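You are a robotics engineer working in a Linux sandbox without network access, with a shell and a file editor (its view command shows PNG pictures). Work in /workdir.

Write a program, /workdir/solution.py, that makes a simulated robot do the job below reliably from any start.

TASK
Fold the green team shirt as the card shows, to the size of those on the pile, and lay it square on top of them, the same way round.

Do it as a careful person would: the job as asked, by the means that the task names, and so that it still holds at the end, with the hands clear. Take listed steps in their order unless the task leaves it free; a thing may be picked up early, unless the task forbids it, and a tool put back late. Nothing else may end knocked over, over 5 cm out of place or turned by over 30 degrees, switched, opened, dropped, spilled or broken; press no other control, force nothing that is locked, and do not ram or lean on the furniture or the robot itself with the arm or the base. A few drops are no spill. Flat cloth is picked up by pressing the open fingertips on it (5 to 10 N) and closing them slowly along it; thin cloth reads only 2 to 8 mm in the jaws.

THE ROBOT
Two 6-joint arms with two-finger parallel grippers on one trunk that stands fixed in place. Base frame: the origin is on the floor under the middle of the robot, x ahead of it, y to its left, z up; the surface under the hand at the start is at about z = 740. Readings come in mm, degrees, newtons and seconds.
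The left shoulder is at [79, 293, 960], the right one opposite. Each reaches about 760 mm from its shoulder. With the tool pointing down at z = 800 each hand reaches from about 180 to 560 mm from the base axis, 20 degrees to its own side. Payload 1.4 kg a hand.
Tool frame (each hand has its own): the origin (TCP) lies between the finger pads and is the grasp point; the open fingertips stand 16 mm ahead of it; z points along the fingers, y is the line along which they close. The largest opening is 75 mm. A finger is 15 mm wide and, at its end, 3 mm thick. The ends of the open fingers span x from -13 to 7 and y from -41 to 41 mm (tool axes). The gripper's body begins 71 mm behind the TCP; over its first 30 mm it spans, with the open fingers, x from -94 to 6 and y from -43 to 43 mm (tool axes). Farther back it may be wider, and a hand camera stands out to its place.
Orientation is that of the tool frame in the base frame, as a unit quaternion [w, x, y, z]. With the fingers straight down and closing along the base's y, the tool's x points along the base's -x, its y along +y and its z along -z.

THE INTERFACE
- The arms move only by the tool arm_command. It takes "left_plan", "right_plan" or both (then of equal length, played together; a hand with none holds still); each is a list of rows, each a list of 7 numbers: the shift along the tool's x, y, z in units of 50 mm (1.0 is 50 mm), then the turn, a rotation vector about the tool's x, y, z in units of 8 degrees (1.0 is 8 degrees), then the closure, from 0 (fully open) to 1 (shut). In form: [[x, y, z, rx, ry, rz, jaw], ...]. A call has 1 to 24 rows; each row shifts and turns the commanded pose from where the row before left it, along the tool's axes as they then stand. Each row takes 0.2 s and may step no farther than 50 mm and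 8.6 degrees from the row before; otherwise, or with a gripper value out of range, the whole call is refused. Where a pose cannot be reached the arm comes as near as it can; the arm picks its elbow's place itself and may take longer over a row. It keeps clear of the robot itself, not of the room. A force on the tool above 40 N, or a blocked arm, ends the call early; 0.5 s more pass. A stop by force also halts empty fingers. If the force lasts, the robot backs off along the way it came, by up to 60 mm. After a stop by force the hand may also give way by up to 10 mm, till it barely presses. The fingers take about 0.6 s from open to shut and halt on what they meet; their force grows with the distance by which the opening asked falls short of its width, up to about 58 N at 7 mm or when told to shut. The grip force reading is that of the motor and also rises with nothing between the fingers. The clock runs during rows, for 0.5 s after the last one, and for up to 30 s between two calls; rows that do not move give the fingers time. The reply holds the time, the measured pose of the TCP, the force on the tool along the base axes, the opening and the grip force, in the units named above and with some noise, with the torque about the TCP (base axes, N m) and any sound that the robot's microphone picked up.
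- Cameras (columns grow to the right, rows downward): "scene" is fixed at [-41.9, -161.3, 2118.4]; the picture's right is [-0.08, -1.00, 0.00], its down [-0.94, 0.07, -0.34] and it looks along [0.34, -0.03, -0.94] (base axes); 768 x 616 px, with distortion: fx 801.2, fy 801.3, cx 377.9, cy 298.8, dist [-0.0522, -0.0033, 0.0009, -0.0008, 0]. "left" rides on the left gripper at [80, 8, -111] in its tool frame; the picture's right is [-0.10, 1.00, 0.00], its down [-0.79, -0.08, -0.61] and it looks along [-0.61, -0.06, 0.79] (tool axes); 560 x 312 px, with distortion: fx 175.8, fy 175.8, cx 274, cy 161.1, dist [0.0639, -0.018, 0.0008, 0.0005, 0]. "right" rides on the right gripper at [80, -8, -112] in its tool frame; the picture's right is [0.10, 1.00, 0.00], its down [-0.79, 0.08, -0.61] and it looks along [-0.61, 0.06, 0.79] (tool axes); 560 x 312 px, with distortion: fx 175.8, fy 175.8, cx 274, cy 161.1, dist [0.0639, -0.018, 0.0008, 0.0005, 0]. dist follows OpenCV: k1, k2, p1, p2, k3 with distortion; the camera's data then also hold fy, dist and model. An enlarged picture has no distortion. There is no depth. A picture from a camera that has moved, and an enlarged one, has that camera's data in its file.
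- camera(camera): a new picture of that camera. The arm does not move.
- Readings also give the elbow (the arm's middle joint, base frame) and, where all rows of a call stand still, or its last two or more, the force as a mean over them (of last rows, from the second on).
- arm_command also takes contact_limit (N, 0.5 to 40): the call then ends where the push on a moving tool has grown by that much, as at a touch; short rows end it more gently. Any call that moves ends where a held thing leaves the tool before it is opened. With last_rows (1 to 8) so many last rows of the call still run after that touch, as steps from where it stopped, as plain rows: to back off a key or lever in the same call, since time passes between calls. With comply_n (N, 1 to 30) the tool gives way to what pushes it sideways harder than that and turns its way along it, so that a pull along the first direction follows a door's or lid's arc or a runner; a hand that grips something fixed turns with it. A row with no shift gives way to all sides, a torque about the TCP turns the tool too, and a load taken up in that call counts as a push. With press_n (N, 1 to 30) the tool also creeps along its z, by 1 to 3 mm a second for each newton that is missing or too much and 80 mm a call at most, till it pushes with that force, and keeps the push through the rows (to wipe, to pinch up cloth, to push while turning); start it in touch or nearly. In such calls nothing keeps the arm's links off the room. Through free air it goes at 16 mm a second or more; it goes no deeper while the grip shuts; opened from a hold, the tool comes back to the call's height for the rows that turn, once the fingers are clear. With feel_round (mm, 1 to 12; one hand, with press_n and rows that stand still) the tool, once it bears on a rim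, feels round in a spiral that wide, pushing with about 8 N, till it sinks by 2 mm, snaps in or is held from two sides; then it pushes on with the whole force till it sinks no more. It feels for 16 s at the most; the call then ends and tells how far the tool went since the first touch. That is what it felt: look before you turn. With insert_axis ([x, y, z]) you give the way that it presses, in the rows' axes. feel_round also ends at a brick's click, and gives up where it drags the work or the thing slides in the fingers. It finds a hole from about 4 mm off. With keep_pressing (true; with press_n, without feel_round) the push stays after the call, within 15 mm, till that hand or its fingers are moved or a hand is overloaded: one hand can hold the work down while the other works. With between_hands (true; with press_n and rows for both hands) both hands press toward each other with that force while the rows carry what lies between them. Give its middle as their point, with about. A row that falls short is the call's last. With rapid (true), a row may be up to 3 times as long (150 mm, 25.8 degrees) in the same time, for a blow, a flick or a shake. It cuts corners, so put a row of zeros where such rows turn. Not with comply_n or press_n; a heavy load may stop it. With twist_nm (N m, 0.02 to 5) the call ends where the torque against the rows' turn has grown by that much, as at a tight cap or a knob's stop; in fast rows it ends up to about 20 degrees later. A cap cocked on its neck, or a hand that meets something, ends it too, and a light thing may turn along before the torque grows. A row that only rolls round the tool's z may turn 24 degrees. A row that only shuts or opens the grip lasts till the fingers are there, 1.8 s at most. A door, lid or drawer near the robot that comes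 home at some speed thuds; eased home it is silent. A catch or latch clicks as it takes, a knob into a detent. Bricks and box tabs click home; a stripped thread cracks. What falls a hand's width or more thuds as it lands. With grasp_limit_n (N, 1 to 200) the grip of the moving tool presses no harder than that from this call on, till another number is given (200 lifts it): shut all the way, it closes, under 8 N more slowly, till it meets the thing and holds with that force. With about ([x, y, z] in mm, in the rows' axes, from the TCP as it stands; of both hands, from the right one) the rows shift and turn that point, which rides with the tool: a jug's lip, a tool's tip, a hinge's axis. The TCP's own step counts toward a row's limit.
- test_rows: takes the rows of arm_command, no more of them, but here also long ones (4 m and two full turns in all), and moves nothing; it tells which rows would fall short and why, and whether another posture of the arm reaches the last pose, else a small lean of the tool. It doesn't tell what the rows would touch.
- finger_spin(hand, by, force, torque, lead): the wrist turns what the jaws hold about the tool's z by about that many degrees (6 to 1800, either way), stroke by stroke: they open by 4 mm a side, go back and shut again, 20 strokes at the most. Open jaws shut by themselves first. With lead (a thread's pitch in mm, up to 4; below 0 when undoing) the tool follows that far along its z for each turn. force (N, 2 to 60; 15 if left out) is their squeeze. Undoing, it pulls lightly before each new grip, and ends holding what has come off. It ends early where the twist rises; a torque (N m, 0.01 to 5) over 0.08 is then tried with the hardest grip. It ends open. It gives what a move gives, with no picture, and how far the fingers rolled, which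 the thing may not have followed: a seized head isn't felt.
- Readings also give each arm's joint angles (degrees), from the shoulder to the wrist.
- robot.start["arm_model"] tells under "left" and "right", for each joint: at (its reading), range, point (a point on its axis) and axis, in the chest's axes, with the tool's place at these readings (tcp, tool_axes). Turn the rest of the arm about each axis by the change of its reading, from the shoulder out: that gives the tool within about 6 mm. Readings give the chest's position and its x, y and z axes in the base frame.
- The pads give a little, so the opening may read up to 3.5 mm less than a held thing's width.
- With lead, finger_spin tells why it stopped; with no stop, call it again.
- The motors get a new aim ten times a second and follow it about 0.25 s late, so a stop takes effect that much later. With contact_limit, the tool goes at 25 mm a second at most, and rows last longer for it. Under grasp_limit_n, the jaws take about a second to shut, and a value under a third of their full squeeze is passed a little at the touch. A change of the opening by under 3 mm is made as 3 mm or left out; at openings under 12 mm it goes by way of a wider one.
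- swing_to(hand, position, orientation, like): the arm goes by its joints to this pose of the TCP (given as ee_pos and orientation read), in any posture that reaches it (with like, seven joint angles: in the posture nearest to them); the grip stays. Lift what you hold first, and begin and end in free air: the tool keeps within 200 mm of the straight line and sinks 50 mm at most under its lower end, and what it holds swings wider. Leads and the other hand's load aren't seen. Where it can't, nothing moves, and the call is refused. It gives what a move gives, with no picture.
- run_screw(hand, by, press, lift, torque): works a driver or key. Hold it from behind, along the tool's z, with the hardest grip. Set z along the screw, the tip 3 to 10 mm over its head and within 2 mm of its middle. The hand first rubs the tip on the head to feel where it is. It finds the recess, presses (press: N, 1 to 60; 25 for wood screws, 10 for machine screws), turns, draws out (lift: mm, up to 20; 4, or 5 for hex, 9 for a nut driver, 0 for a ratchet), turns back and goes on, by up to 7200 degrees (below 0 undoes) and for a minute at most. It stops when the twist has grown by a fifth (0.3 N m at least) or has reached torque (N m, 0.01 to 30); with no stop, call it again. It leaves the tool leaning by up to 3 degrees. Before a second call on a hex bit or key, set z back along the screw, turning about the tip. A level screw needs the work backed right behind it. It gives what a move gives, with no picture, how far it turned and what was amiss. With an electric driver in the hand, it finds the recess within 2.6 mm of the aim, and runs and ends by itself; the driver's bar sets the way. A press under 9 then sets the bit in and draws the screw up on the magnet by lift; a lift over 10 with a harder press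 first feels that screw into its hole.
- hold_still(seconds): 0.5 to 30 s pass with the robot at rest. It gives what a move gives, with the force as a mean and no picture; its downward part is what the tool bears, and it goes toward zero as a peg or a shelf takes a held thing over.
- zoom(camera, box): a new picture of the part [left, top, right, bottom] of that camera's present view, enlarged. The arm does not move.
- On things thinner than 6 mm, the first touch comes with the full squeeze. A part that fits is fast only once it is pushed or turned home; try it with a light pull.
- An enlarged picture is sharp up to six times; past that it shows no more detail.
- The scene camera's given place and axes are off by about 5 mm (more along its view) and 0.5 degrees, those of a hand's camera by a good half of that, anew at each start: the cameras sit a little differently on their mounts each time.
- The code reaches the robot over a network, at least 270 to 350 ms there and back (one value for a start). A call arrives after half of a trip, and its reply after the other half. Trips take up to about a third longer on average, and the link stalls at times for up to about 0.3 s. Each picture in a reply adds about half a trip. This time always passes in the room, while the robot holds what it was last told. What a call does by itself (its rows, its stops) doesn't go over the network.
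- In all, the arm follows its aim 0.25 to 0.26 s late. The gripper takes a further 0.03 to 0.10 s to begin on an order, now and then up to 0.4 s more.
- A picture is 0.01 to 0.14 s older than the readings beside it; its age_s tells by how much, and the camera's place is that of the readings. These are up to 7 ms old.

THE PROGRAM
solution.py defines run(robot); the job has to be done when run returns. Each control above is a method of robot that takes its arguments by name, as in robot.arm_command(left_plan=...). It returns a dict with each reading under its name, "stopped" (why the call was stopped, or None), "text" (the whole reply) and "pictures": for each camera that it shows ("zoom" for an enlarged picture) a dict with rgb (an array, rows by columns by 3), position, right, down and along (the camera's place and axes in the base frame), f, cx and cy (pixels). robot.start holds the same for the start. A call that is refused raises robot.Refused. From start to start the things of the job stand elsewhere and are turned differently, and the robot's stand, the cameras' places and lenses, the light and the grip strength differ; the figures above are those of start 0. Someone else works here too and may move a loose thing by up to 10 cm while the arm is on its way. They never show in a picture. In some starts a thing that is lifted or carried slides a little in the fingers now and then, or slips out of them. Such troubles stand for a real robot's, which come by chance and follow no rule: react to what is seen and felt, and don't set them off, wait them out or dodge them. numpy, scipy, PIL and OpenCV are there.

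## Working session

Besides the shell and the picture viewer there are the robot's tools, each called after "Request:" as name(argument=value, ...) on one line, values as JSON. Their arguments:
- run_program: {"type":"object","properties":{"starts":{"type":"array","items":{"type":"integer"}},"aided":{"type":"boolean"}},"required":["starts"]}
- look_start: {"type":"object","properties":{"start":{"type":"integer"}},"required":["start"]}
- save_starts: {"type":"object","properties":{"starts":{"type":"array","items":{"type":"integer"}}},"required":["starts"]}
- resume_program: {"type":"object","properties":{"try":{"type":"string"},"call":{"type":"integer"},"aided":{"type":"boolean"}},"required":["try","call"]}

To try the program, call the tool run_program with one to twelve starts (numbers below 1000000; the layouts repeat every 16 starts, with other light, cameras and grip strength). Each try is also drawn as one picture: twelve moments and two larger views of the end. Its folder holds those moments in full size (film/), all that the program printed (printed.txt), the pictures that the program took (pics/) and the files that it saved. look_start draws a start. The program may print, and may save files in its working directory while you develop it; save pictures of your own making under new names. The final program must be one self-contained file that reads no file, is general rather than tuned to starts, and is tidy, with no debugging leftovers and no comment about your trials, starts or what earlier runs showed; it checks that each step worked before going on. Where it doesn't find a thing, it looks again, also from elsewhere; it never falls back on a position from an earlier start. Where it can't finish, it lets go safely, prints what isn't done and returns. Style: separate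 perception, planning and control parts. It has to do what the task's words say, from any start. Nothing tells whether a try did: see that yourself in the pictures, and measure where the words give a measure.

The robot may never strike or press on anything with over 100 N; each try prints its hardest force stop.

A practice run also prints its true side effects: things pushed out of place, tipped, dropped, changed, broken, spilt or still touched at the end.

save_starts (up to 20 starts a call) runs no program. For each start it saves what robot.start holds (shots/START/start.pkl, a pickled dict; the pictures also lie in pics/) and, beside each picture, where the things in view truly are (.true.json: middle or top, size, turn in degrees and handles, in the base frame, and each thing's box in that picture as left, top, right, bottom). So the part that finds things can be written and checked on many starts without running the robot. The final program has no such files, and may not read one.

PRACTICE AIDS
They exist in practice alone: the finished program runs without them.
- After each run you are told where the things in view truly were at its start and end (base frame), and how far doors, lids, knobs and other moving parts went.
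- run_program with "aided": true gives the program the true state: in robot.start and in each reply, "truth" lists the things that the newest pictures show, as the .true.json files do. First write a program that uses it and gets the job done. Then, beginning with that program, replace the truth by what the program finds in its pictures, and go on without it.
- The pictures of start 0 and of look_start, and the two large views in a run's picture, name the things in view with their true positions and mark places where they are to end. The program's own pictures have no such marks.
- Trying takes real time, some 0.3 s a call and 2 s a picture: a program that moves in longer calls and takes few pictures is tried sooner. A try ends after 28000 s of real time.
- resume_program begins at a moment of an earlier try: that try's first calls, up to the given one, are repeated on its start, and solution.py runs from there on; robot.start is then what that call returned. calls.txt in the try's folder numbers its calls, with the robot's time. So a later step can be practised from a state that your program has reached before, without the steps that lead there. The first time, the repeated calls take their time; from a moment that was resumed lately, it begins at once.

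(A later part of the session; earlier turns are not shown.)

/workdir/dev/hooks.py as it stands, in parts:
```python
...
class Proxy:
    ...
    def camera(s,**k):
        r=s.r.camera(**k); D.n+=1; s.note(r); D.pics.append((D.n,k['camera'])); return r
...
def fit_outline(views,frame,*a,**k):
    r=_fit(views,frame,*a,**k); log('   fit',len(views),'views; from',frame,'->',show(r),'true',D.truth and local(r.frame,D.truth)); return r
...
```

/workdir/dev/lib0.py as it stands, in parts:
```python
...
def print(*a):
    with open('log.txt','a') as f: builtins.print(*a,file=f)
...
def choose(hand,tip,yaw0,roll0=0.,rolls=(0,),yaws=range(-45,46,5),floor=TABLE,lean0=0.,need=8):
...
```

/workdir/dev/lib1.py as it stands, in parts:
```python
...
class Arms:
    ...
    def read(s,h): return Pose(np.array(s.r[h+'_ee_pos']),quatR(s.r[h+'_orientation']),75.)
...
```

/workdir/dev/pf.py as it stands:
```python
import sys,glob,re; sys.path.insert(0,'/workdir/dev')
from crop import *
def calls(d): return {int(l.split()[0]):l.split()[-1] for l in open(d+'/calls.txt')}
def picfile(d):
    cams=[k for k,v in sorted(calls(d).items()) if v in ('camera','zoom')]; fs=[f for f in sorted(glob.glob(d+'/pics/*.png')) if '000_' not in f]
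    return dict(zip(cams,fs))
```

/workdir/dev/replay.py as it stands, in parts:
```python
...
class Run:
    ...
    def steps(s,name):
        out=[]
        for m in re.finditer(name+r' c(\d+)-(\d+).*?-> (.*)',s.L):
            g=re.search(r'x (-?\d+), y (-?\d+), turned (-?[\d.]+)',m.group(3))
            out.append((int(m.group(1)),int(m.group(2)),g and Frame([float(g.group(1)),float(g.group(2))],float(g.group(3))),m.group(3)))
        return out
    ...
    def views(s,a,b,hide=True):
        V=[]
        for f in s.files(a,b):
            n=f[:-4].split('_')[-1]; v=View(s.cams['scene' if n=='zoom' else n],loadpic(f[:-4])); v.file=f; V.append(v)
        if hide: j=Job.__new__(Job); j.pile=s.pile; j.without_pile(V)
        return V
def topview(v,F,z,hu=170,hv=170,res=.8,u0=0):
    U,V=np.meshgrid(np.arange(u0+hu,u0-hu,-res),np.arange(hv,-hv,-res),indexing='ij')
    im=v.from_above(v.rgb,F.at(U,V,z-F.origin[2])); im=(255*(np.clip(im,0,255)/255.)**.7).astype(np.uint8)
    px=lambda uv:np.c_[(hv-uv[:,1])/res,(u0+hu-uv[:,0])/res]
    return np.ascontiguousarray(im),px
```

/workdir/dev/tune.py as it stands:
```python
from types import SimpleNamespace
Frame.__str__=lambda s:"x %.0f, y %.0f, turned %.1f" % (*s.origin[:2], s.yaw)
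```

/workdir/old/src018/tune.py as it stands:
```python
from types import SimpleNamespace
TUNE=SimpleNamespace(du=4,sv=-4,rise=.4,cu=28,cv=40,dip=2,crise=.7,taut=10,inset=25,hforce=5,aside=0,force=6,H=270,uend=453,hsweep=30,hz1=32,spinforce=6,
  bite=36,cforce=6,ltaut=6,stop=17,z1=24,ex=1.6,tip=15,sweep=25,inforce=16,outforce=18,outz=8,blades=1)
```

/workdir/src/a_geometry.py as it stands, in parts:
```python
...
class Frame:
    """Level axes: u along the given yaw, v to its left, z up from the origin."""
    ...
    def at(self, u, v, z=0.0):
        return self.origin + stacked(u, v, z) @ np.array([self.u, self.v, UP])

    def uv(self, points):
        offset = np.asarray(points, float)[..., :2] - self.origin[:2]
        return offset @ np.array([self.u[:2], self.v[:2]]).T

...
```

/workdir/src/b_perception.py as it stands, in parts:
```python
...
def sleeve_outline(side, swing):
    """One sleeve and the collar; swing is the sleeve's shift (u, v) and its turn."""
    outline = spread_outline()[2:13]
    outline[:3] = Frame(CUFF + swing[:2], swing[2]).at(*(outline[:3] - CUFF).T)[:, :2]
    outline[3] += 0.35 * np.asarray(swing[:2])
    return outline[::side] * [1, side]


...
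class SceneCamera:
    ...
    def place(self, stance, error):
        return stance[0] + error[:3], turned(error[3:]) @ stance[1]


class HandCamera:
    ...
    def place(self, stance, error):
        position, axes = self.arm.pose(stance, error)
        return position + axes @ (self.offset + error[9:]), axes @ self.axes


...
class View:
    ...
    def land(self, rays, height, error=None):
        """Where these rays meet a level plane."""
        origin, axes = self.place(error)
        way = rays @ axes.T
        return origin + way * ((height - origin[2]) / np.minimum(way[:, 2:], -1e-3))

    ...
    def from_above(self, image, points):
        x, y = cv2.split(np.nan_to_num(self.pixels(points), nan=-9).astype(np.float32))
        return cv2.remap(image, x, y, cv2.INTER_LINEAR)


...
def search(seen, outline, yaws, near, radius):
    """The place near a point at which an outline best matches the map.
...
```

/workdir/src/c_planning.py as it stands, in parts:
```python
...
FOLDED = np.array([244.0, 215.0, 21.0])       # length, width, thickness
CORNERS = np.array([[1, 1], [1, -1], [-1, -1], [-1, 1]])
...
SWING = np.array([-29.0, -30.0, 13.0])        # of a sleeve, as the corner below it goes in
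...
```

View /workdir/runs/020_start263/film.png

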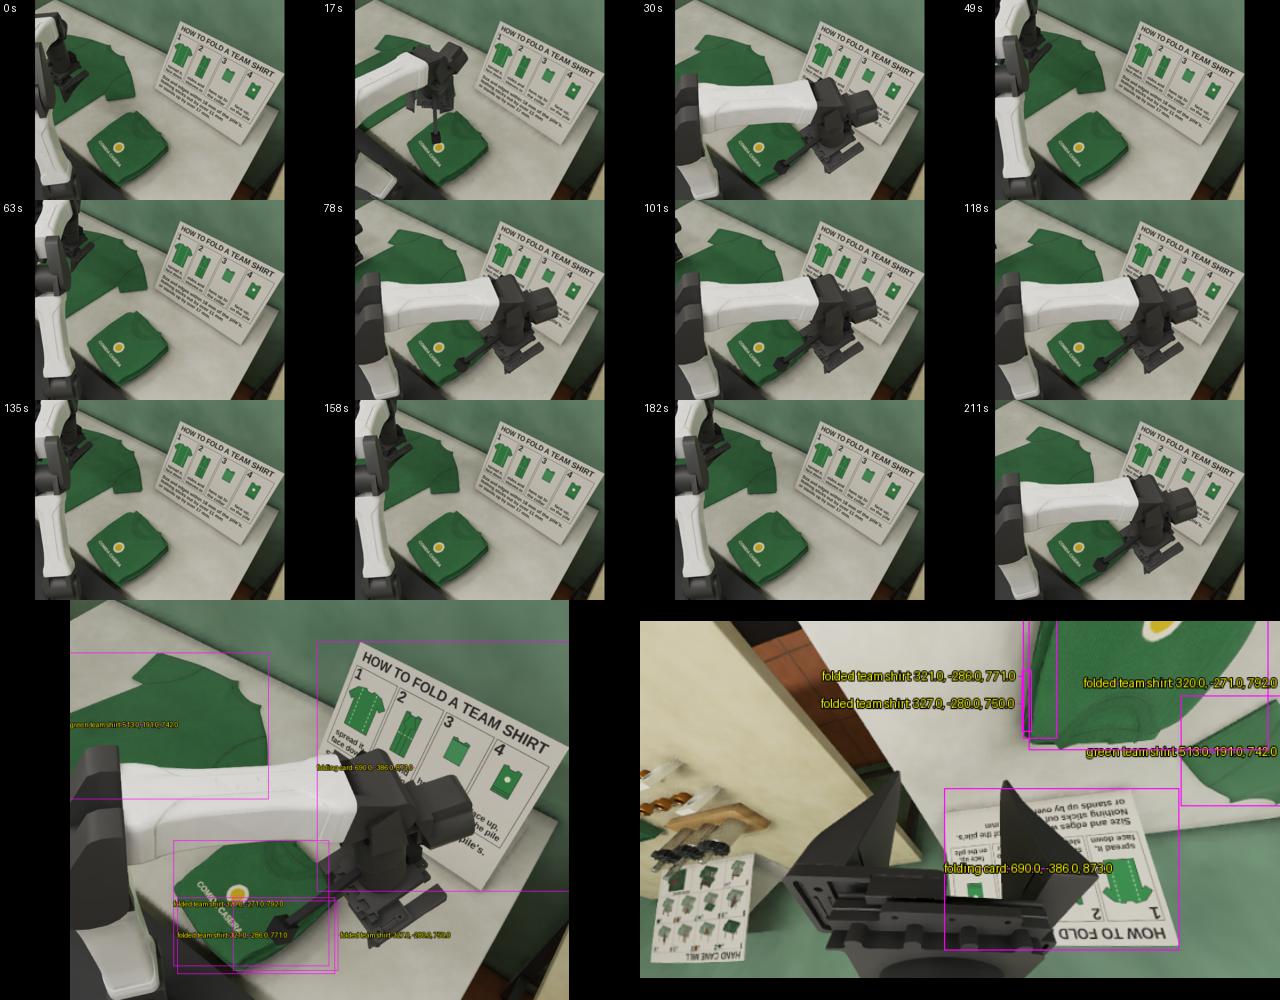

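```bash
cd /workdir; grep -E 'fit|n=14' runs/020_start263/log.txt | tail -14 | cut -c1-200; echo; grep -E 'fit|n=14|flip' runs/020_start268/log.txt | head -24 | cut -c1-200; ls runs/020_start263/film
```

```text
   fit 3 views; from x 248, y 204, turned -10.1 -> x 253, y 205, turned -10.9 size [] doubt 1.1 true [[10,-181,2],[10,179,2],[395,270,1],[392,-275,1],[494,-3,2]] top 7
   fit 3 views; from x 264, y 204, turned -10.9 -> x 264, y 203, turned -11.1 size [] doubt 1.2 true [[10,-182,2],[11,179,2],[394,270,1],[392,-276,1],[493,-3,2]] top 7
   fit 3 views; from x 264, y 203, turned -11.1 -> x 261, y 200, turned -10.7 size [] doubt 1.3 true [[12,-179,2],[15,182,2],[399,271,1],[393,-274,1],[497,-2,2]] top 7
  c49 t=76.5 rt=307 left n=14 room=47 at=[310. 355. 759.] [-11.  -6.  -1.] err=[3.4 4.9 9.6] F=[1.9, 2.3, 8.3] op=0.0
   fit 3 views; from x 261, y 200, turned -10.7 -> x 261, y 202, turned -11.6 size [] doubt 1.5 true [[11,-178,2],[13,177,2],[397,277,1],[398,-270,2],[495,4,2]] top 12
  c60 t=99.0 rt=392 left n=14 room=51 at=[315. 360. 758.] [-12.  -6.  -4.] err=[ 4.8  7.1 12.1] F=[2.8, 3.6, 9.5] op=0.0
   fit 3 views; from x 261, y 202, turned -11.6 -> x 259, y 221, turned -13.5 size [] doubt 1.5 true [[13,-181,2],[14,182,3],[397,276,1],[400,-272,2],[495,3,2]] top 6
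  c71 t=121.5 rt=474 left n=14 room=47 at=[322. 382. 757.] [-14.  -5.  -6.] err=[ 7.  10.8 14.8] F=[1.1, 3.6, 12.3] op=0.0
   fit 3 views; from x 259, y 221, turned -13.5 -> x 256, y 233, turned -14.3 size [] doubt 1.2 true [[13,-180,2],[16,183,3],[401,273,1],[399,-274,2],[497,0,2]] top 6
  c82 t=145.0 rt=544 left n=14 room=47 at=[320. 395. 757.] [-15.  -5.  -6.] err=[ 6.2 12.2 14.9] F=[1.2, 4.1, 11.3] op=0.0
   fit 3 views; from x 256, y 233, turned -14.3 -> x 255, y 249, turned -15.9 size [] doubt 1.2 true [[14,-181,2],[17,181,2],[402,273,1],[400,-273,2],[498,0,2]] top 7
  c93 t=168.7 rt=625 left n=14 room=46 at=[324. 410. 757.] [-17.  -5.  -5.] err=[ 7.5 13.8 15.4] F=[0.8, 2.7, 10.6] op=0.0
   fit 3 views; from x 255, y 249, turned -15.9 -> x 254, y 264, turned -17.6 size [] doubt 1.2 true [[14,-181,2],[17,180,3],[401,274,1],[401,-273,2],[498,0,2]] top 6
  c104 t=192.9 rt=695 left n=14 room=44 at=[328. 423. 757.] [-18.  -5.  -5.] err=[ 7.9 14.  15.8] F=[1.8, 3.3, 11.1] op=0.0

   fit 19 views; from x 240, y 36, turned 0.0 -> x 281, y 12, turned 0.3 size [] doubt 5.7 true [[-7,-178,2],[-11,186,3],[375,283,3],[381,-266,3],[475,9,2]] top 7
   fit 3 views; from x 281, y 12, turned 0.3 -> x 282, y 12, turned 0.5 size [] doubt 1.2 true [[-8,-179,2],[-11,185,3],[375,281,3],[379,-268,3],[475,7,2]] top 7
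  c35 t=45.4 rt=144 left n=14 room=36 at=[307. 173. 759.] [ 1. -6. -2.] err=[-4.1  1.7 10.9] F=[-1.4, 1.7, 7.8] op=2.6
flip c32-36 cpu 0.1 -> None
   fit 3 views; from x 282, y 12, turned 0.5 -> x 277, y 15, turned 0.3 size [] doubt 1.0 true [[-7,-177,2],[2,10,18],[320,250,2],[382,-266,2],[472,12,2]] top 27
  c43 t=63.1 rt=325 right n=14 room=28 at=[ 306. -148.  757.] [ 1. -5.  1.] err=[-0.3 -1.4  9.1] F=[-0.8, -2.3, 6.8] op=2.0
flip c40-44 cpu 0.1 -> None
   fit 3 views; from x 277, y 15, turned 0.3 -> x 270, y 0, turned 2.1 size [-32.5 -29.   14. ] doubt 2.0 true [[8,4,15],[5,43,15],[335,254,2],[326,-232,2],[475,7,2]] top 31
  c54 t=82.2 rt=406 left n=14 room=9 at=[577. 232. 791.] [41. 16. -2.] err=[ 1.7 -2.   2.8] F=[5.1, -0.1, 0.5] op=45.6
  c55 t=85.8 rt=432 left n=14 room=9 at=[589. 221. 760.] [41. 16. -1.] err=[11.4  2.4 26.7] F=[1.0, 0.5, 7.4] op=2.2
flip c52-57 cpu 0.1 -> None
   fit 3 views; from x 270, y 0, turned 2.1 -> x 274, y -44, turned 7.7 size [-56.1 -52.7  21.8] doubt 2.7 true [[17,52,15],[26,74,19],[362,-19,30],[306,-219,2],[470,-44,5]] top 42
  c64 t=106.5 rt=553 right n=14 room=20 at=[ 593. -186.  759.] [-39.  24.   0.] err=[15.1 -1.6 27.7] F=[-1.5, -1.2, 7.3] op=2.5
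flip c61-66 cpu 0.1 -> None
   fit 5 views; from x 288, y 12, turned -4.3 -> x 286, y 16, turned -5.7 size [174.9 179.9 120.4] doubt 3.1 true [[0,-5,17],[1,16,18],[349,19,17],[350,63,22],[460,4,6]] top 41
  c81 t=132.0 rt=694 left n=14 room=48 at=[318.  79. 761.] [-96.  21.  -1.] err=[-0.5 -1.6 11.8] F=[-3.9, 3.0, 9.3] op=5.0
  c81 t=132.0 rt=694 right n=14 room=47 at=[302. -53. 759.] [84. 21.  2.] err=[-1.   6.6 10.9] F=[-3.4, -3.5, 9.0] op=5.2
   fit 3 views; from x 67, y 38, turned -5.7 -> x 56, y -15, turned -2.5 size [] doubt 0.9 true [[195,38,287],[202,60,289],[365,46,18],[369,88,21],[476,13,2]] top 296
   fit 3 views; from x 424, y -4, turned -5.5 -> x 422, y 0, turned -4.4 size [230.4 216.9] doubt 1.6 true [[107,-38,5],[95,-7,4],[-1,16,15],[4,60,12],[112,-15,2]] top 48
   fit 3 views; from x 400, y 124, turned 162.0 -> x 401, y 121, turned 162.5 size [234.3 220.2] doubt 1.9 true [[123,-46,5],[113,2,3],[16,9,13],[22,55,10],[128,-24,2]] top 45
   fit 3 views; from x 400, y 124, turned 162.5 -> x 401, y 121, turned 161.7 size [233.7 220.3] doubt 1.8 true [[124,-45,5],[113,3,3],[16,9,13],[21,55,10],[129,-22,2]] top 45
  c121 t=206.3 rt=1135 left n=14 room=20 at=[521. 171. 763.] [-108.   19.    3.] err=[23.7 -7.  23.2] F=[3.4, 0.0, 7.1] op=8.3
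  c121 t=206.3 rt=1135 right n=14 room=25 at=[463.  16. 762.] [72. 20. -2.] err=[24.5 12.7 26.1] F=[2.0, 0.1, 6.3] op=8.4
00_0s.png
01_17s.png
02_30s.png
03_49s.png
04_63s.png
05_78s.png
06_101s.png
07_118s.png
08_135s.png
09_158s.png
10_182s.png
11_211s.png
```

```bash
cd /workdir; cat > /tmp/t2.py <<'E'
exec(open('/workdir/dev/replay.py').read())
R=Run('runs/020_start268'); R.pile=Frame((331,-337),-2,802)
V=R.views(57,61); F0=Frame((270,0),2.1); print([v.file[-14:] for v in V])
f=fit_outline(V,F0,lambda s:sleeve_outline(-1,s),SWING,(20,20,8),gates=(25,20,14,9,6,4,4)); print(f.frame,f.size)
ims=[]
for v in V:
    im,px=topview(v,F0,744,300,320,1.2,260)
    for F,s,c in((F0,SWING,(255,0,0)),(f.frame,f.size,(0,0,255))):
        cv2.polylines(im,[px(F0.uv(F.at(*sleeve_outline(-1,s).T))).astype(np.int32)],False,c,1)
    for p in px(F0.uv(v.land(v.rim,744))).astype(int): cv2.circle(im,tuple(map(int,p)),1,(255,255,0),-1)
    ims.append(im)
Image.fromarray(np.hstack(ims)).save('/tmp/a.png')
E
python /tmp/t2.py
```

```text
['s/072_left.png', '/073_right.png', '/074_scene.png']
x 274, y -44, turned 7.6 [-55.9 -52.7  21.7]
```

View /tmp/a.png

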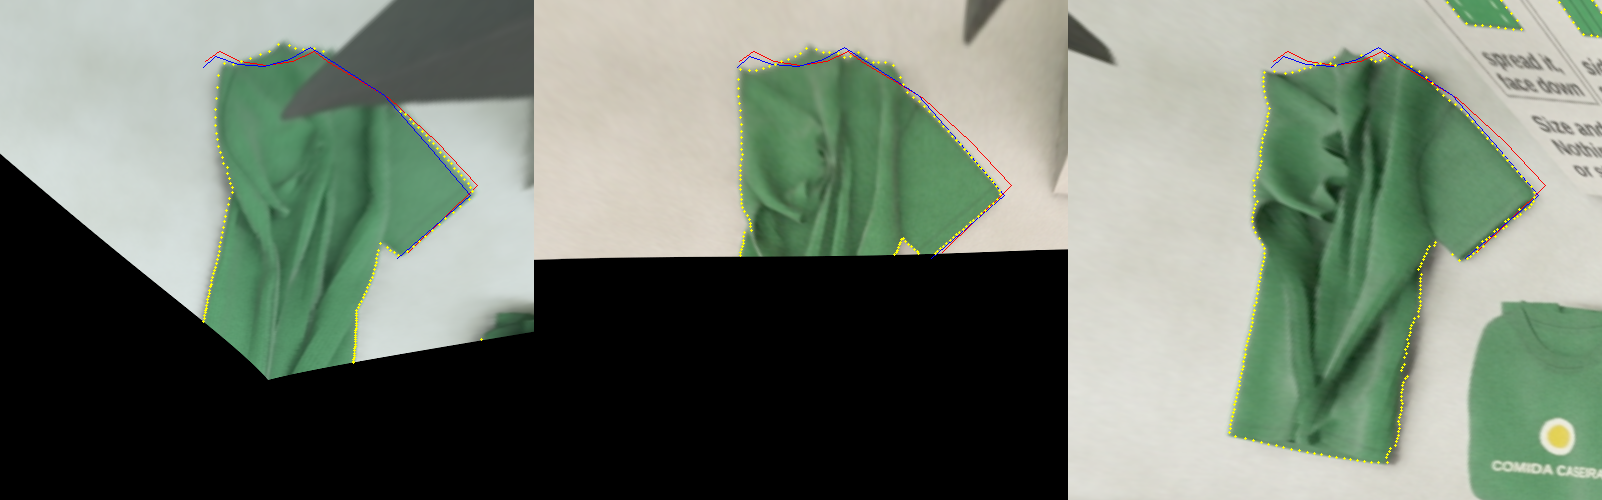

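```bash
cd /workdir; cat > dev/steps.py <<'E'
"""python dev/steps.py run idx(comma) cols k... : top views of the looks of fold_in (0..5), 6 = strip"""
exec(open('/workdir/dev/replay.py').read())
run,idx,cols=sys.argv[1],[int(i) for i in sys.argv[2].split(',')],int(sys.argv[3]); ks=sys.argv[4:] or sorted((d.split('start')[1] for d in glob.glob(f'/workdir/runs/{run}_start*')),key=int)
ims=[]; res=float(os.environ.get('RES',1.5))
for k in ks:
    R=Run(f'/workdir/runs/{run}_start{k}'); looks=[]; c=0; F=None; lines=R.L.split('\n')
    for i,l in enumerate(lines):
        m=re.match(r'  c(\d+) ',l)
        if m: c=int(m[1])
        g=re.search(r'-> x (-?\d+), y (-?\d+), turned (-?[\d.]+)',l)
        if g: F=Frame([float(g[1]),float(g[2])],float(g[3]))
        if l.startswith('   cover') and not lines[i-1].startswith('   cover'): looks.append((c,F))
    for j in idx:
        if j>=len(looks): ims.append(Image.new('RGB',(int(520/res),int(560/res)))); continue
        c,F=looks[j]; V=R.views(c,c+3,False); T=[topview(v,F,748,280,260,res,250)[0].astype(float) for v in V]
        U,W=np.meshgrid(np.arange(530,-30,-res),np.arange(260,-260,-res),indexing='ij'); G=F.at(U,W,8)
        good=[v.from_above((v.cloth|v.table).astype(np.float32),G) for v in V]
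        score=[good[0]*(1+.2*(W>0))+.01*(T[0].sum(-1)>0),good[1]*(1+.2*(W<=0))+.01*(T[1].sum(-1)>0),good[2]*float(os.environ.get('SC',.9))+.005]
        T=[np.clip(t*225/np.percentile(t[t.sum(-1)>0].reshape(-1,3),90,axis=0),0,255) for t in T]
        im=np.choose(np.argmax(score,0)[...,None],T).astype(np.uint8); im=Image.fromarray(im); ImageDraw.Draw(im).text((3,3),f"{k} #{j} "+(re.findall('VARIANT (.*)',R.L) or [''])[0],fill=(255,0,0)); ims.append(im)
w,h=ims[0].size; o=Image.new('RGB',(cols*w,h*-(-len(ims)//cols)))
for i,im in enumerate(ims): o.paste(im,((i%cols)*w,(i//cols)*h))
o.save('/tmp/a.png')
E
SC=1.5 python dev/steps.py 020 3,4,5 6 257 258 259 260 261 264 268 269
```

```text
(no output)
```

View /tmp/a.png

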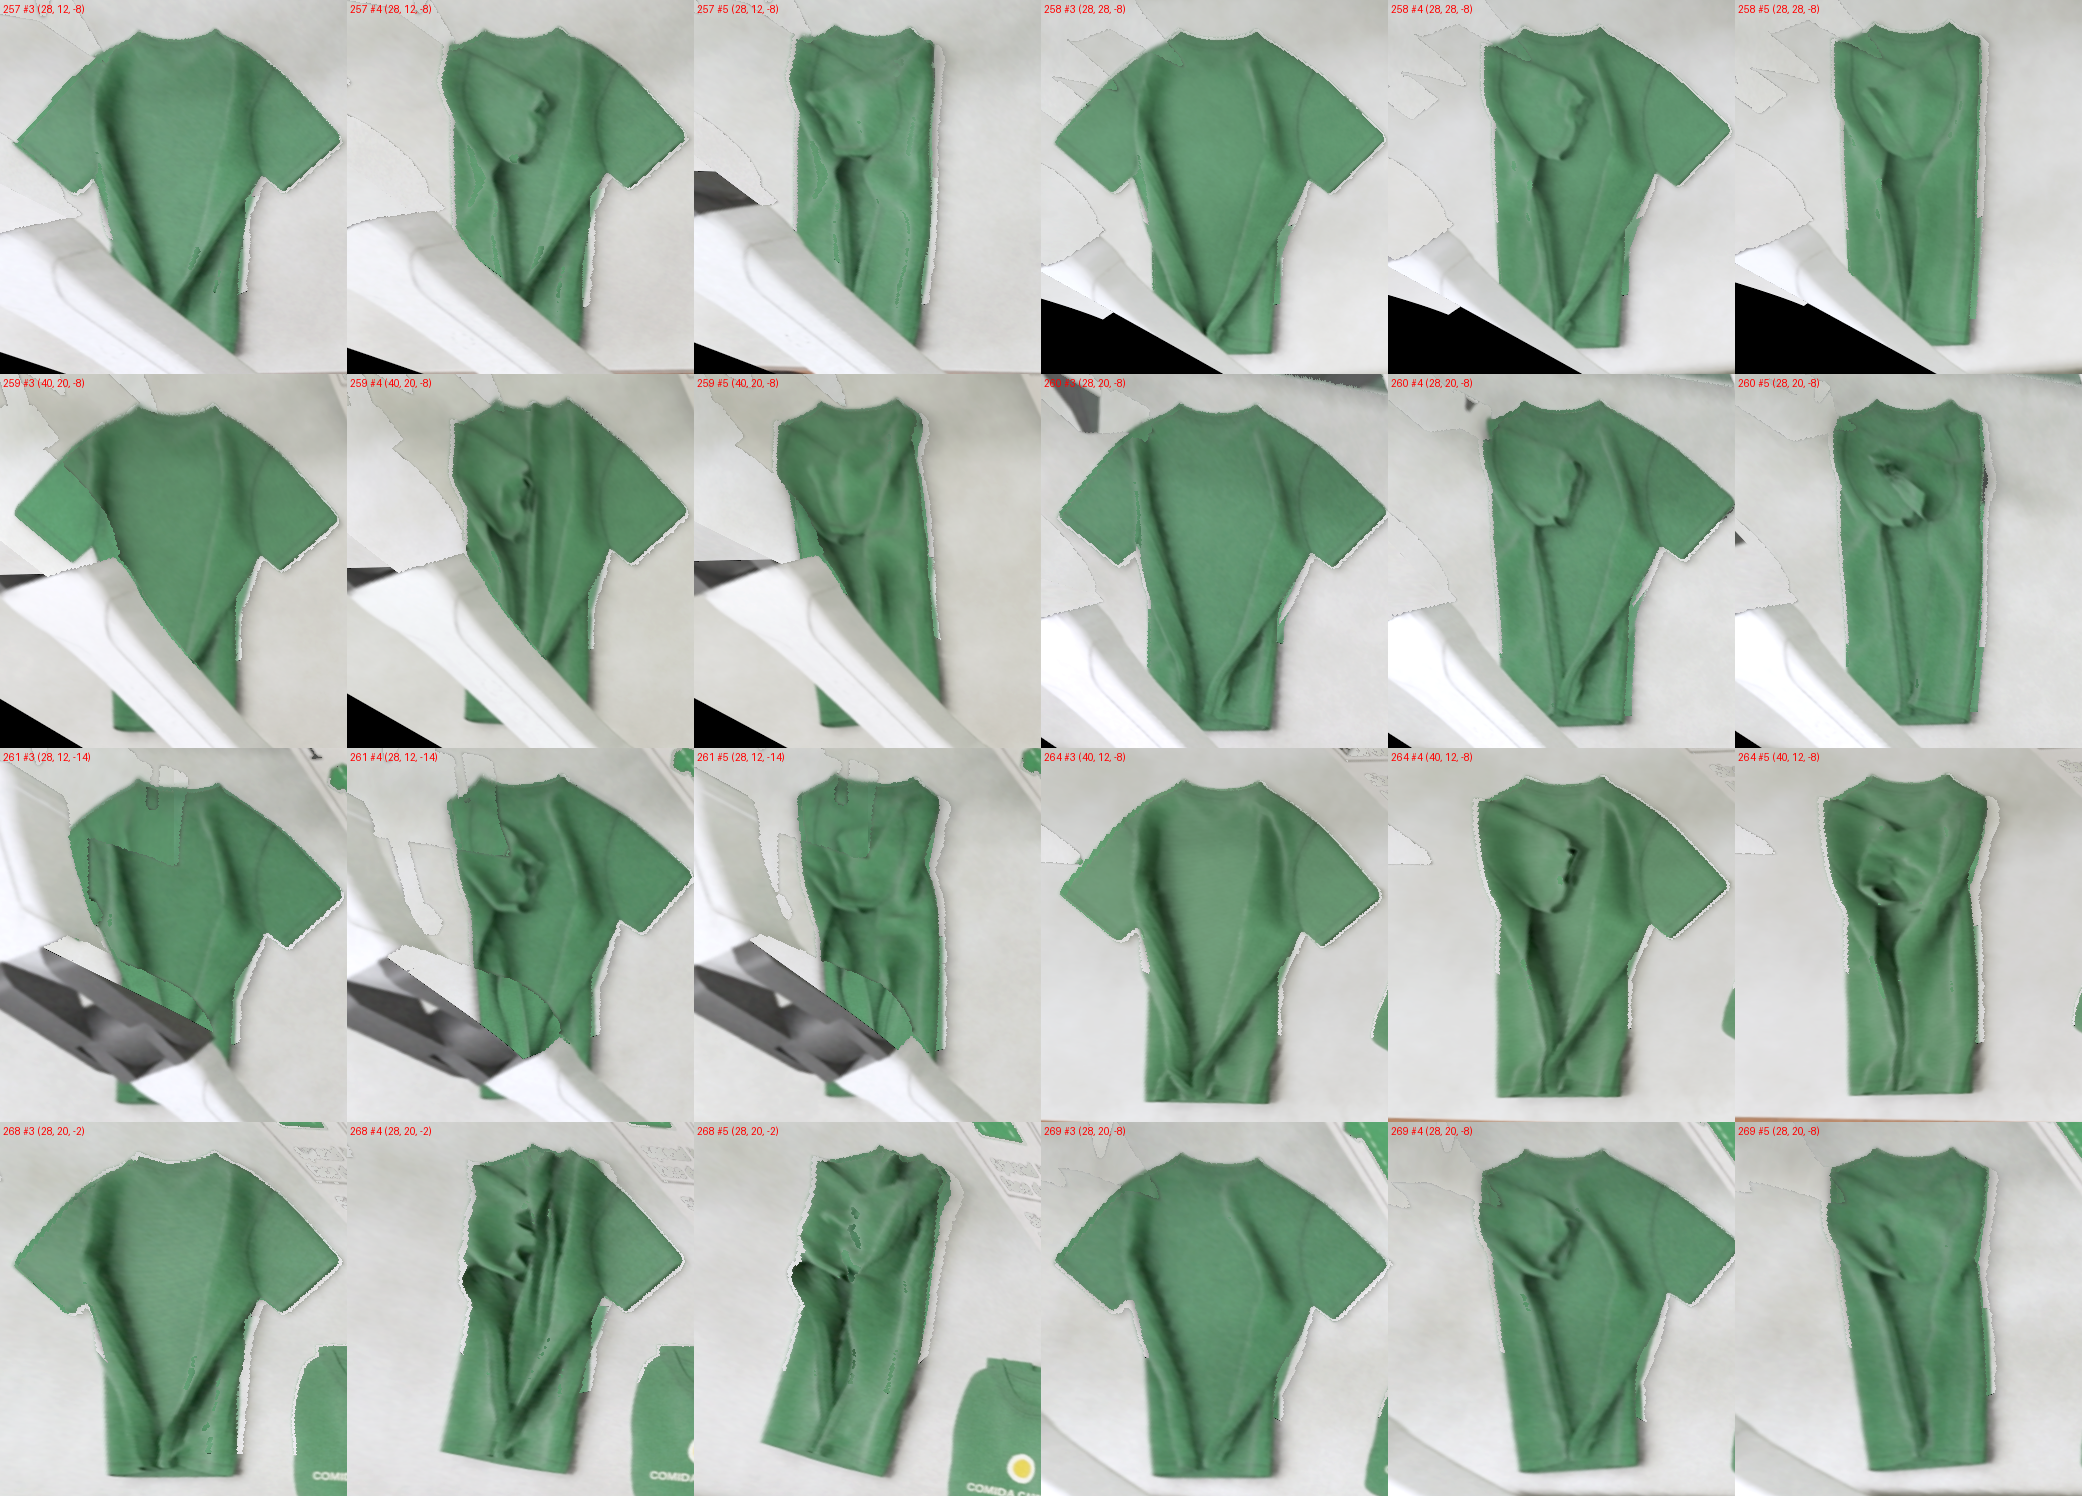

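```bash
cd /workdir; for d in runs/020_start* runs/018_start243; do echo $d; grep -B2 '^flip' $d/log.txt | tail -7 | grep -E '^  c' | grep -v 'n=14' | cut -c1-140; done; grep -n "HULL" src/*.py | head -3
```

```text
runs/020_start257
  c57 t=92.9 rt=473 left n=26 room=15 at=[570.  74. 823.] [-26.  32.  20.] err=[ 1.2  0.5 -0.9] F=[5.8, -2.9, -1.9] op=30.1
  c66 t=114.3 rt=586 right n=26 room=7 at=[569. 142. 818.] [21. 56. 28.] err=[-1.8 -1.7 -4.9] F=[-4.4, -3.9, 0.4] op=30.1
runs/020_start258
  c64 t=107.8 rt=549 left n=26 room=5 at=[550. -76. 821.] [-30.  48.  20.] err=[ 0.8  1.6 -2.3] F=[9.3, -9.2, -2.9] op=30.2
  c73 t=129.1 rt=664 right n=26 room=7 at=[556.   7. 820.] [ 20.  39. -20.] err=[-0.4 -1.1 -3.5] F=[10.5, 9.6, -1.5] op=30.2
runs/020_start259
  c64 t=105.5 rt=557 left n=26 room=3 at=[571.  26. 818.] [-24.  40.  20.] err=[ 0.3  1.1 -5.8] F=[7.1, -3.5, -2.9] op=30.6
  c73 t=127.7 rt=683 left n=26 room=4 at=[579. 140. 816.] [ 25.  16. -20.] err=[ 0.1 -1.5 -8.2] F=[3.7, -0.6, -1.5] op=30.3
runs/020_start260
  c64 t=105.6 rt=519 left n=26 room=6 at=[587.  59. 822.] [-26.  31.  20.] err=[ 1.5  3.2 -2.1] F=[9.2, -6.5, -1.2] op=29.7
  c73 t=128.0 rt=633 right n=26 room=5 at=[566. 126. 818.] [ 55.  56. -36.] err=[ 4.3 -2.2 -5.5] F=[8.5, 6.3, -2.6] op=30.4
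runs/020_start261
  c64 t=105.0 rt=504 left n=26 room=-4 at=[574.  90. 824.] [-31.  24.  28.] err=[ 3.   0.4 -1.7] F=[10.4, -6.4, -1.1] op=30.0
  c73 t=128.1 rt=618 left n=26 room=6 at=[577. 225. 823.] [ 25.   8. -28.] err=[ 4.4 -1.6 -1.2] F=[9.4, 0.0, -0.8] op=30.0
runs/020_start263
runs/020_start264
  c64 t=101.0 rt=497 left n=26 room=2 at=[574.  32. 821.] [-34.  32.  20.] err=[-0.   1.1 -3.2] F=[7.8, -4.3, -0.8] op=30.2
  c73 t=121.4 rt=609 right n=26 room=2 at=[564. 107. 820.] [ 46.  56. -28.] err=[-0.4 -2.4 -3.1] F=[6.4, 7.4, -2.6] op=29.7
runs/020_start265
  c57 t=97.6 rt=579 left n=26 room=11 at=[564.  91. 817.] [-43.  23.  20.] err=[-1.9  2.6 -7.9] F=[5.0, -1.9, -1.9] op=30.4
  c66 t=121.5 rt=693 left n=26 room=8 at=[592. 209. 820.] [ 19.  16. -28.] err=[ 0.1  0.1 -5.7] F=[7.4, -0.6, -1.1] op=29.6
runs/020_start266
  c64 t=105.0 rt=544 left n=26 room=10 at=[587.  34. 825.] [-13.  40.  20.] err=[1.9 1.7 1.4] F=[8.8, -6.3, -2.2] op=29.9
  c73 t=127.2 rt=665 right n=26 room=8 at=[552. 118. 815.] [ 44.  55. -20.] err=[-0.6 -0.8 -6.6] F=[1.7, 2.2, -1.7] op=29.6
runs/020_start268
  c57 t=92.8 rt=504 left n=26 room=4 at=[588. -18. 810.] [-28.  47.  20.] err=[  0.4   3.4 -13. ] F=[4.1, -2.8, -3.0] op=29.9
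  c66 t=113.7 rt=638 right n=26 room=1 at=[579.  37. 821.] [ 43.  40. -28.] err=[-0.4 -0.4 -3.8] F=[9.0, 7.2, -1.5] op=29.6
runs/020_start269
  c64 t=107.4 rt=543 left n=26 room=5 at=[554.  25. 820.] [-29.  32.  20.] err=[ 1.4  3.8 -4.2] F=[9.7, -7.7, -2.2] op=30.2
  c73 t=128.1 rt=668 right n=26 room=7 at=[549. 100. 816.] [ 26.  55. -20.] err=[ 1.6 -2.8 -5.9] F=[5.5, 5.7, -1.8] op=29.6
runs/020_start270
  c57 t=95.6 rt=477 left n=26 room=5 at=[572. 128. 822.] [-28.  24.  20.] err=[ 0.9 -0.7 -2.7] F=[11.5, -5.2, -0.4] op=30.0
  c66 t=120.2 rt=602 left n=26 room=6 at=[556. 243. 821.] [ 33.   8. -20.] err=[ 0.4 -2.6 -2.7] F=[9.7, 0.7, -0.6] op=30.2
runs/018_start243
  c57 t=96.0 rt=456 left n=26 room=2 at=[555.  33. 817.] [-27.  31.  21.] err=[ 2.   2.3 -7.9] F=[3.8, -3.0, -3.0] op=30.0
  c66 t=117.1 rt=600 right n=26 room=10 at=[564.  89. 817.] [ 20.  56. -12.] err=[ 0.1 -1.7 -3.9] F=[8.9, 7.4, -2.7] op=30.6
src/a_geometry.py:93:HULL = np.array([                         # spheres round the hand: x, y, z, r
src/a_geometry.py:184:        spheres = position[..., None, :] + np.swapaxes(axes @ HULL[:, :3].T, -1, -2)
src/a_geometry.py:185:        radius = HULL[:, 3]
```

```bash
cd /workdir; cat > dev/laid.py <<'E'
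"""python dev/laid.py run which(0 first look, -1 last) cols k... : top views of the laid shirt in the true pile frame"""
exec(open('/workdir/dev/replay.py').read())
run,which,cols=sys.argv[1],int(sys.argv[2]),int(sys.argv[3]); ks=sys.argv[4:] or sorted((d.split('start')[1] for d in glob.glob(f'/workdir/runs/{run}_start*')),key=int)
ims=[]; res=float(os.environ.get('RES',.8)); H=160
for k in ks:
    R=Run(f'/workdir/runs/{run}_start{k}'); st=R.steps('find_laid')
    if not st: continue
    a,b,F,_=st[which]; V=R.views(a,b,False)
    piles=re.findall(r'    pile x (-?\d+), y (-?\d+), turned (-?[\d.]+)',R.L); x,y,t=map(float,piles[-1]); P=Frame((x,y),t,802) if which==0 else Frame(F.origin,F.yaw,802)
    U,W=np.meshgrid(np.arange(H,-H,-res),np.arange(H,-H,-res),indexing='ij'); G=P.at(U,W,18)
    T=[topview(v,P,820,H,H,res)[0].astype(float) for v in V]
    good=[v.from_above((v.rgb.max(-1)>0).astype(np.float32),G)*(.05+v.from_above((v.cloth|v.table|(v.rgb[...,0]>130)).astype(np.float32),G)) for v in V]
    score=[g*(1+.3*np.sign(W*P.uv(v.place()[0])[1])) if v.camera.spread.size>6 else g*.5 for g,v in zip(good,V)]
    T=[np.clip(t*225/np.percentile(t[t.sum(-1)>0].reshape(-1,3),93,axis=0),0,255) for t in T]
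    im=np.ascontiguousarray(np.choose(np.argmax(score,0)[...,None],T).astype(np.uint8)); px=lambda uv:np.c_[(H-uv[:,1])/res,(H-uv[:,0])/res]
    cv2.polylines(im,[px(CORNERS*FOLDED[:2]/2).astype(np.int32)],True,(255,0,0),1)
    im=Image.fromarray(im); ImageDraw.Draw(im).text((3,3),f"{k} "+(re.findall('VARIANT (.*)',R.L) or [''])[0],fill=(255,0,0)); ims.append(im)
w,h=ims[0].size; o=Image.new('RGB',(cols*w,h*-(-len(ims)//cols)))
for i,im in enumerate(ims): o.paste(im,((i%cols)*w,(i//cols)*h))
o.save('/tmp/a.png')
E
python dev/laid.py 020 0 4; grep -A12 'drag x' runs/020_start265/log.txt | tail -14 | cut -c1-170
```

```text
--
   drag x 361, y -199, turned -1.8 -> x 420, y -345, turned 0.3 room 8 angles [-66.2 -39.5   0. ] at [-0.  0.]
  c131 t=245.5 rt=1531 right n=22 room=15 at=[ 338. -153.  898.] [-66. -39.  -0.] err=[-2.1 -0.7 -0.3] F=[-5.2, -0.1, 0.6] op=74.9
  c131 t=245.5 rt=1531 left n=22 room=15 at=[301. 482. 977.] [20. 10.  0.] err=[ 1.2  2.1 -2.6] F=[5.0, 3.6, 2.5] op=74.9
  c132 t=250.4 rt=1633 right n=20 room=24 at=[ 386. -285.  829.] [-63. -42.  -3.] err=[-10.8  27.6  53.2] F=[-4.6, 6.6, 15.7] op=74.9
  c133 t=251.8 rt=1674 right n=3 room=21 at=[ 397. -303.  828.] [-63. -42.  -3.] err=[-11.7  24.1  52. ] F=[-3.8, 5.0, 14.6] op=74.9
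  c134 t=254.1 rt=1709 right n=7 room=9 at=[ 397. -298.  897.] [-64. -32.   0.] err=[-0.1  1.  -5.6] F=[-5.5, 1.0, -3.4] op=74.9
stroke c130-134 cpu 0.2 -> None
  c135 t=255.2 rt=1712 left n=1 room=17 at=[301. 482. 977.] [20. 10. -0.] err=[ 1.3  1.7 -2.9] F=[1.4, 1.1, 0.0] op=74.9
  c136 t=257.1 rt=1713 right n=5 room=9 at=[ 375. -278.  987.] [-41. -14.  16.] err=[ 0.8 -1.  -2.5] F=[8.2, -1.9, 2.3] op=74.9
  c139 t=260.8 rt=1719 right n=9 room=8 at=[ 395. -372.  968.] [ 12.  -8. -16.] err=[-0.1 -0.6 -0.5] F=[-6.4, -0.4, -2.4] op=74.9
find_laid c134-140 cpu 0.1 -> x 416, y -355, turned -3.4 z 830
    print at [  59.8 -154.5] -1.7 true [[-109,-101,18],[112,-119,2],[108,96,12],[-104,91,19],[123,-36,-1]] top 43 [[99,46,7],[99,-65,2],[38,21,10],[45,-37,18],[123,-36,-1
  c141 t=263.5 rt=1722 left n=6 room=17 at=[302. 481. 977.] [20. 10. -0.] err=[ 1.6  1.5 -2.9] F=[1.4, 1.7, 0.7] op=74.9
```

View /tmp/a.png

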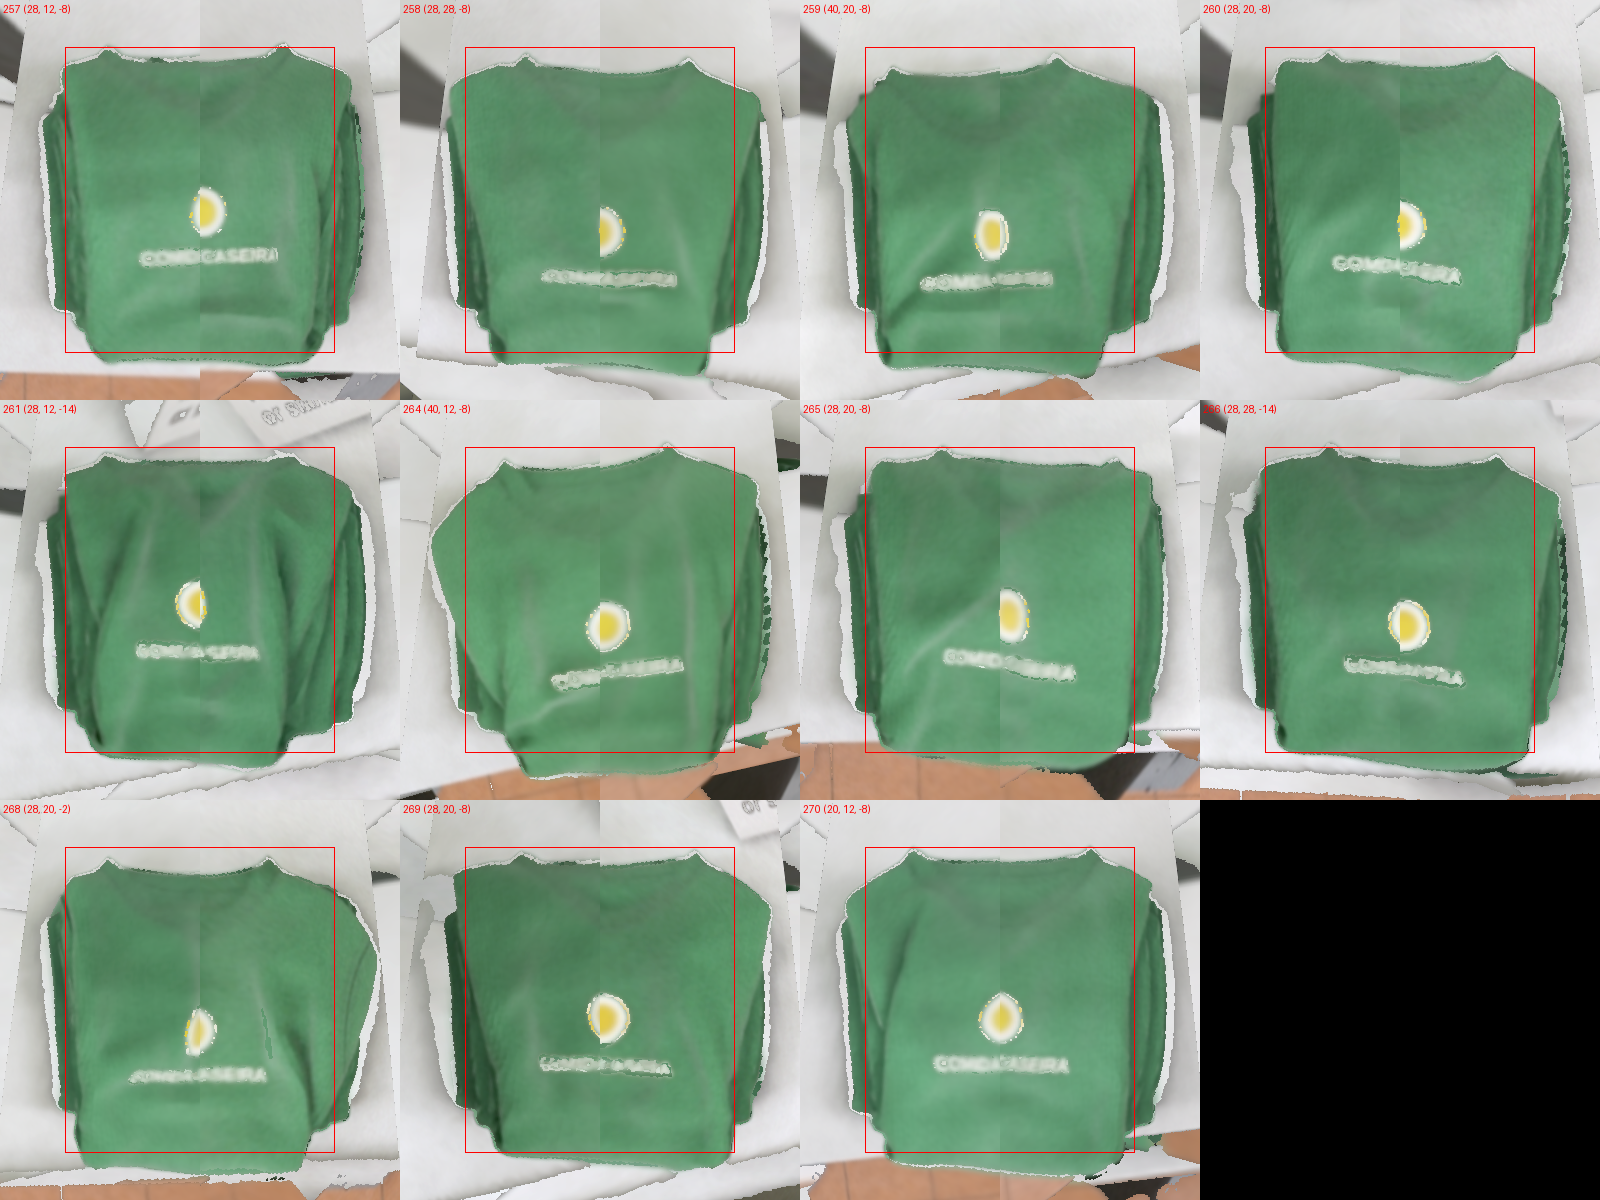

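```bash
cd /workdir; ls runs | sed 's/_start.*//' | uniq -c | tr '\n' ' '; echo; for n in 008 009 010 011 012 013 014 015; do f=$(ls -d runs/${n}_* | head -1); echo "== $f"; grep -nE '^\s*def .*(collar|lay|clamp|packet|flip)|VARIANT|KEYS' $f/solution.py | cut -c1-130 | head -14; done; ls old notes* 2>/dev/null
```

```text
      1 002       3 003      12 004      12 005       9 006      12 007      12 008      12 009      12 010      12 011       1 012       1 013      12 014      12 015      12 016      12 017      12 018       1 019      12 020 
== runs/008_start13
88:    def play(s,paths,**kw):
115:    def go(s,**t): s.play({h:swing(h,s.cmd[h],p) for h,p in t.items()})
168:def packet(t,guess):
== runs/009_start13
89:    def play(s,paths,**kw):
122:    def go(s,**t): s.play({h:swing(h,s.cmd[h],p) for h,p in t.items()})
184:def packet(t,guess):
== runs/010_start16
236:def collar_outline(size):
243:def packet_outline(size):
683:def plan_flip(arm, shirt, side, start, end, opening, wish, leeway, rise, sweep, rows, bow=0.0):
787:def plan_spin(arm, packet, goal):
798:def clamp_angles(facing, sense, tip=0.0):
803:def plan_clamp(arm, packet, length, sense):
812:def clamp_room(arm, packet, length, sense):
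817:def choose_turning_place(arm, packet, pile, sense):
835:def plan_lift(grip, packet, length, sense):
845:def lay_points(pile, length):
854:def plan_lay(arm, start, facing, pile, length, sense):
927:    def play(self, paths):
1087:    def flip(self, plan):
1147:    def find_packet(self, guess, size, turn):
== runs/011_start16
237:def collar_outline(size):
244:def packet_outline(size):
684:def plan_flip(arm, shirt, side, start, end, opening, wish, leeway, rise, sweep, rows, bow=0.0):
788:def plan_spin(arm, packet, goal):
799:def clamp_angles(facing, sense, tip=0.0):
804:def plan_clamp(arm, packet, length, sense):
813:def clamp_room(arm, packet, length, sense):
818:def choose_turning_place(arm, packet, pile, sense):
836:def plan_lift(grip, packet, length, sense):
846:def lay_points(pile, length):
855:def plan_lay(arm, start, facing, pile, length, sense):
928:    def play(self, paths):
1088:    def flip(self, plan):
1148:    def find_packet(self, guess, size, turn):
== runs/012_start16
== runs/013_start17
== runs/014_start176
237:def collar_outline(size):
244:def packet_outline(size):
693:def plan_flip(arm, shirt, side, start, end, opening, wish, leeway, rise, sweep, rows, bow=0.0):
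790:def plan_spin(arm, packet, goal):
801:def clamp_angles(facing, sense, tip=0.0):
806:def plan_clamp(arm, packet, length, sense):
816:def clamp_room(arm, packet, length, sense):
821:def choose_turning_place(arm, packet, pile, sense):
839:def plan_lift(grip, packet, length, sense):
849:def lay_points(pile, length):
858:def plan_lay(arm, start, facing, pile, length, sense):
931:    def play(self, paths):
1091:    def flip(self, plan):
1154:    def find_packet(self, guess, size, turn):
== runs/015_start192
233:def collar_outline(size):
240:def packet_outline(size):
688:def plan_flip(arm, shirt, side, start, end, opening, wish, leeway, rise, sweep, rows, bow=0.0):
785:def plan_spin(arm, packet, goal):
796:def clamp_angles(facing, sense, tip=0.0):
801:def plan_clamp(arm, packet, length, sense):
811:def clamp_room(arm, packet, length, sense):
816:def choose_turning_place(arm, packet, pile, sense):
834:def plan_lift(grip, packet, length, sense):
844:def lay_points(pile, length):
853:def plan_lay(arm, start, facing, pile, length, sense):
926:    def play(self, paths):
1086:    def flip(self, plan):
1149:    def find_packet(self, guess, size, turn):
old:
solution018.py
src015
src016
src018
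```

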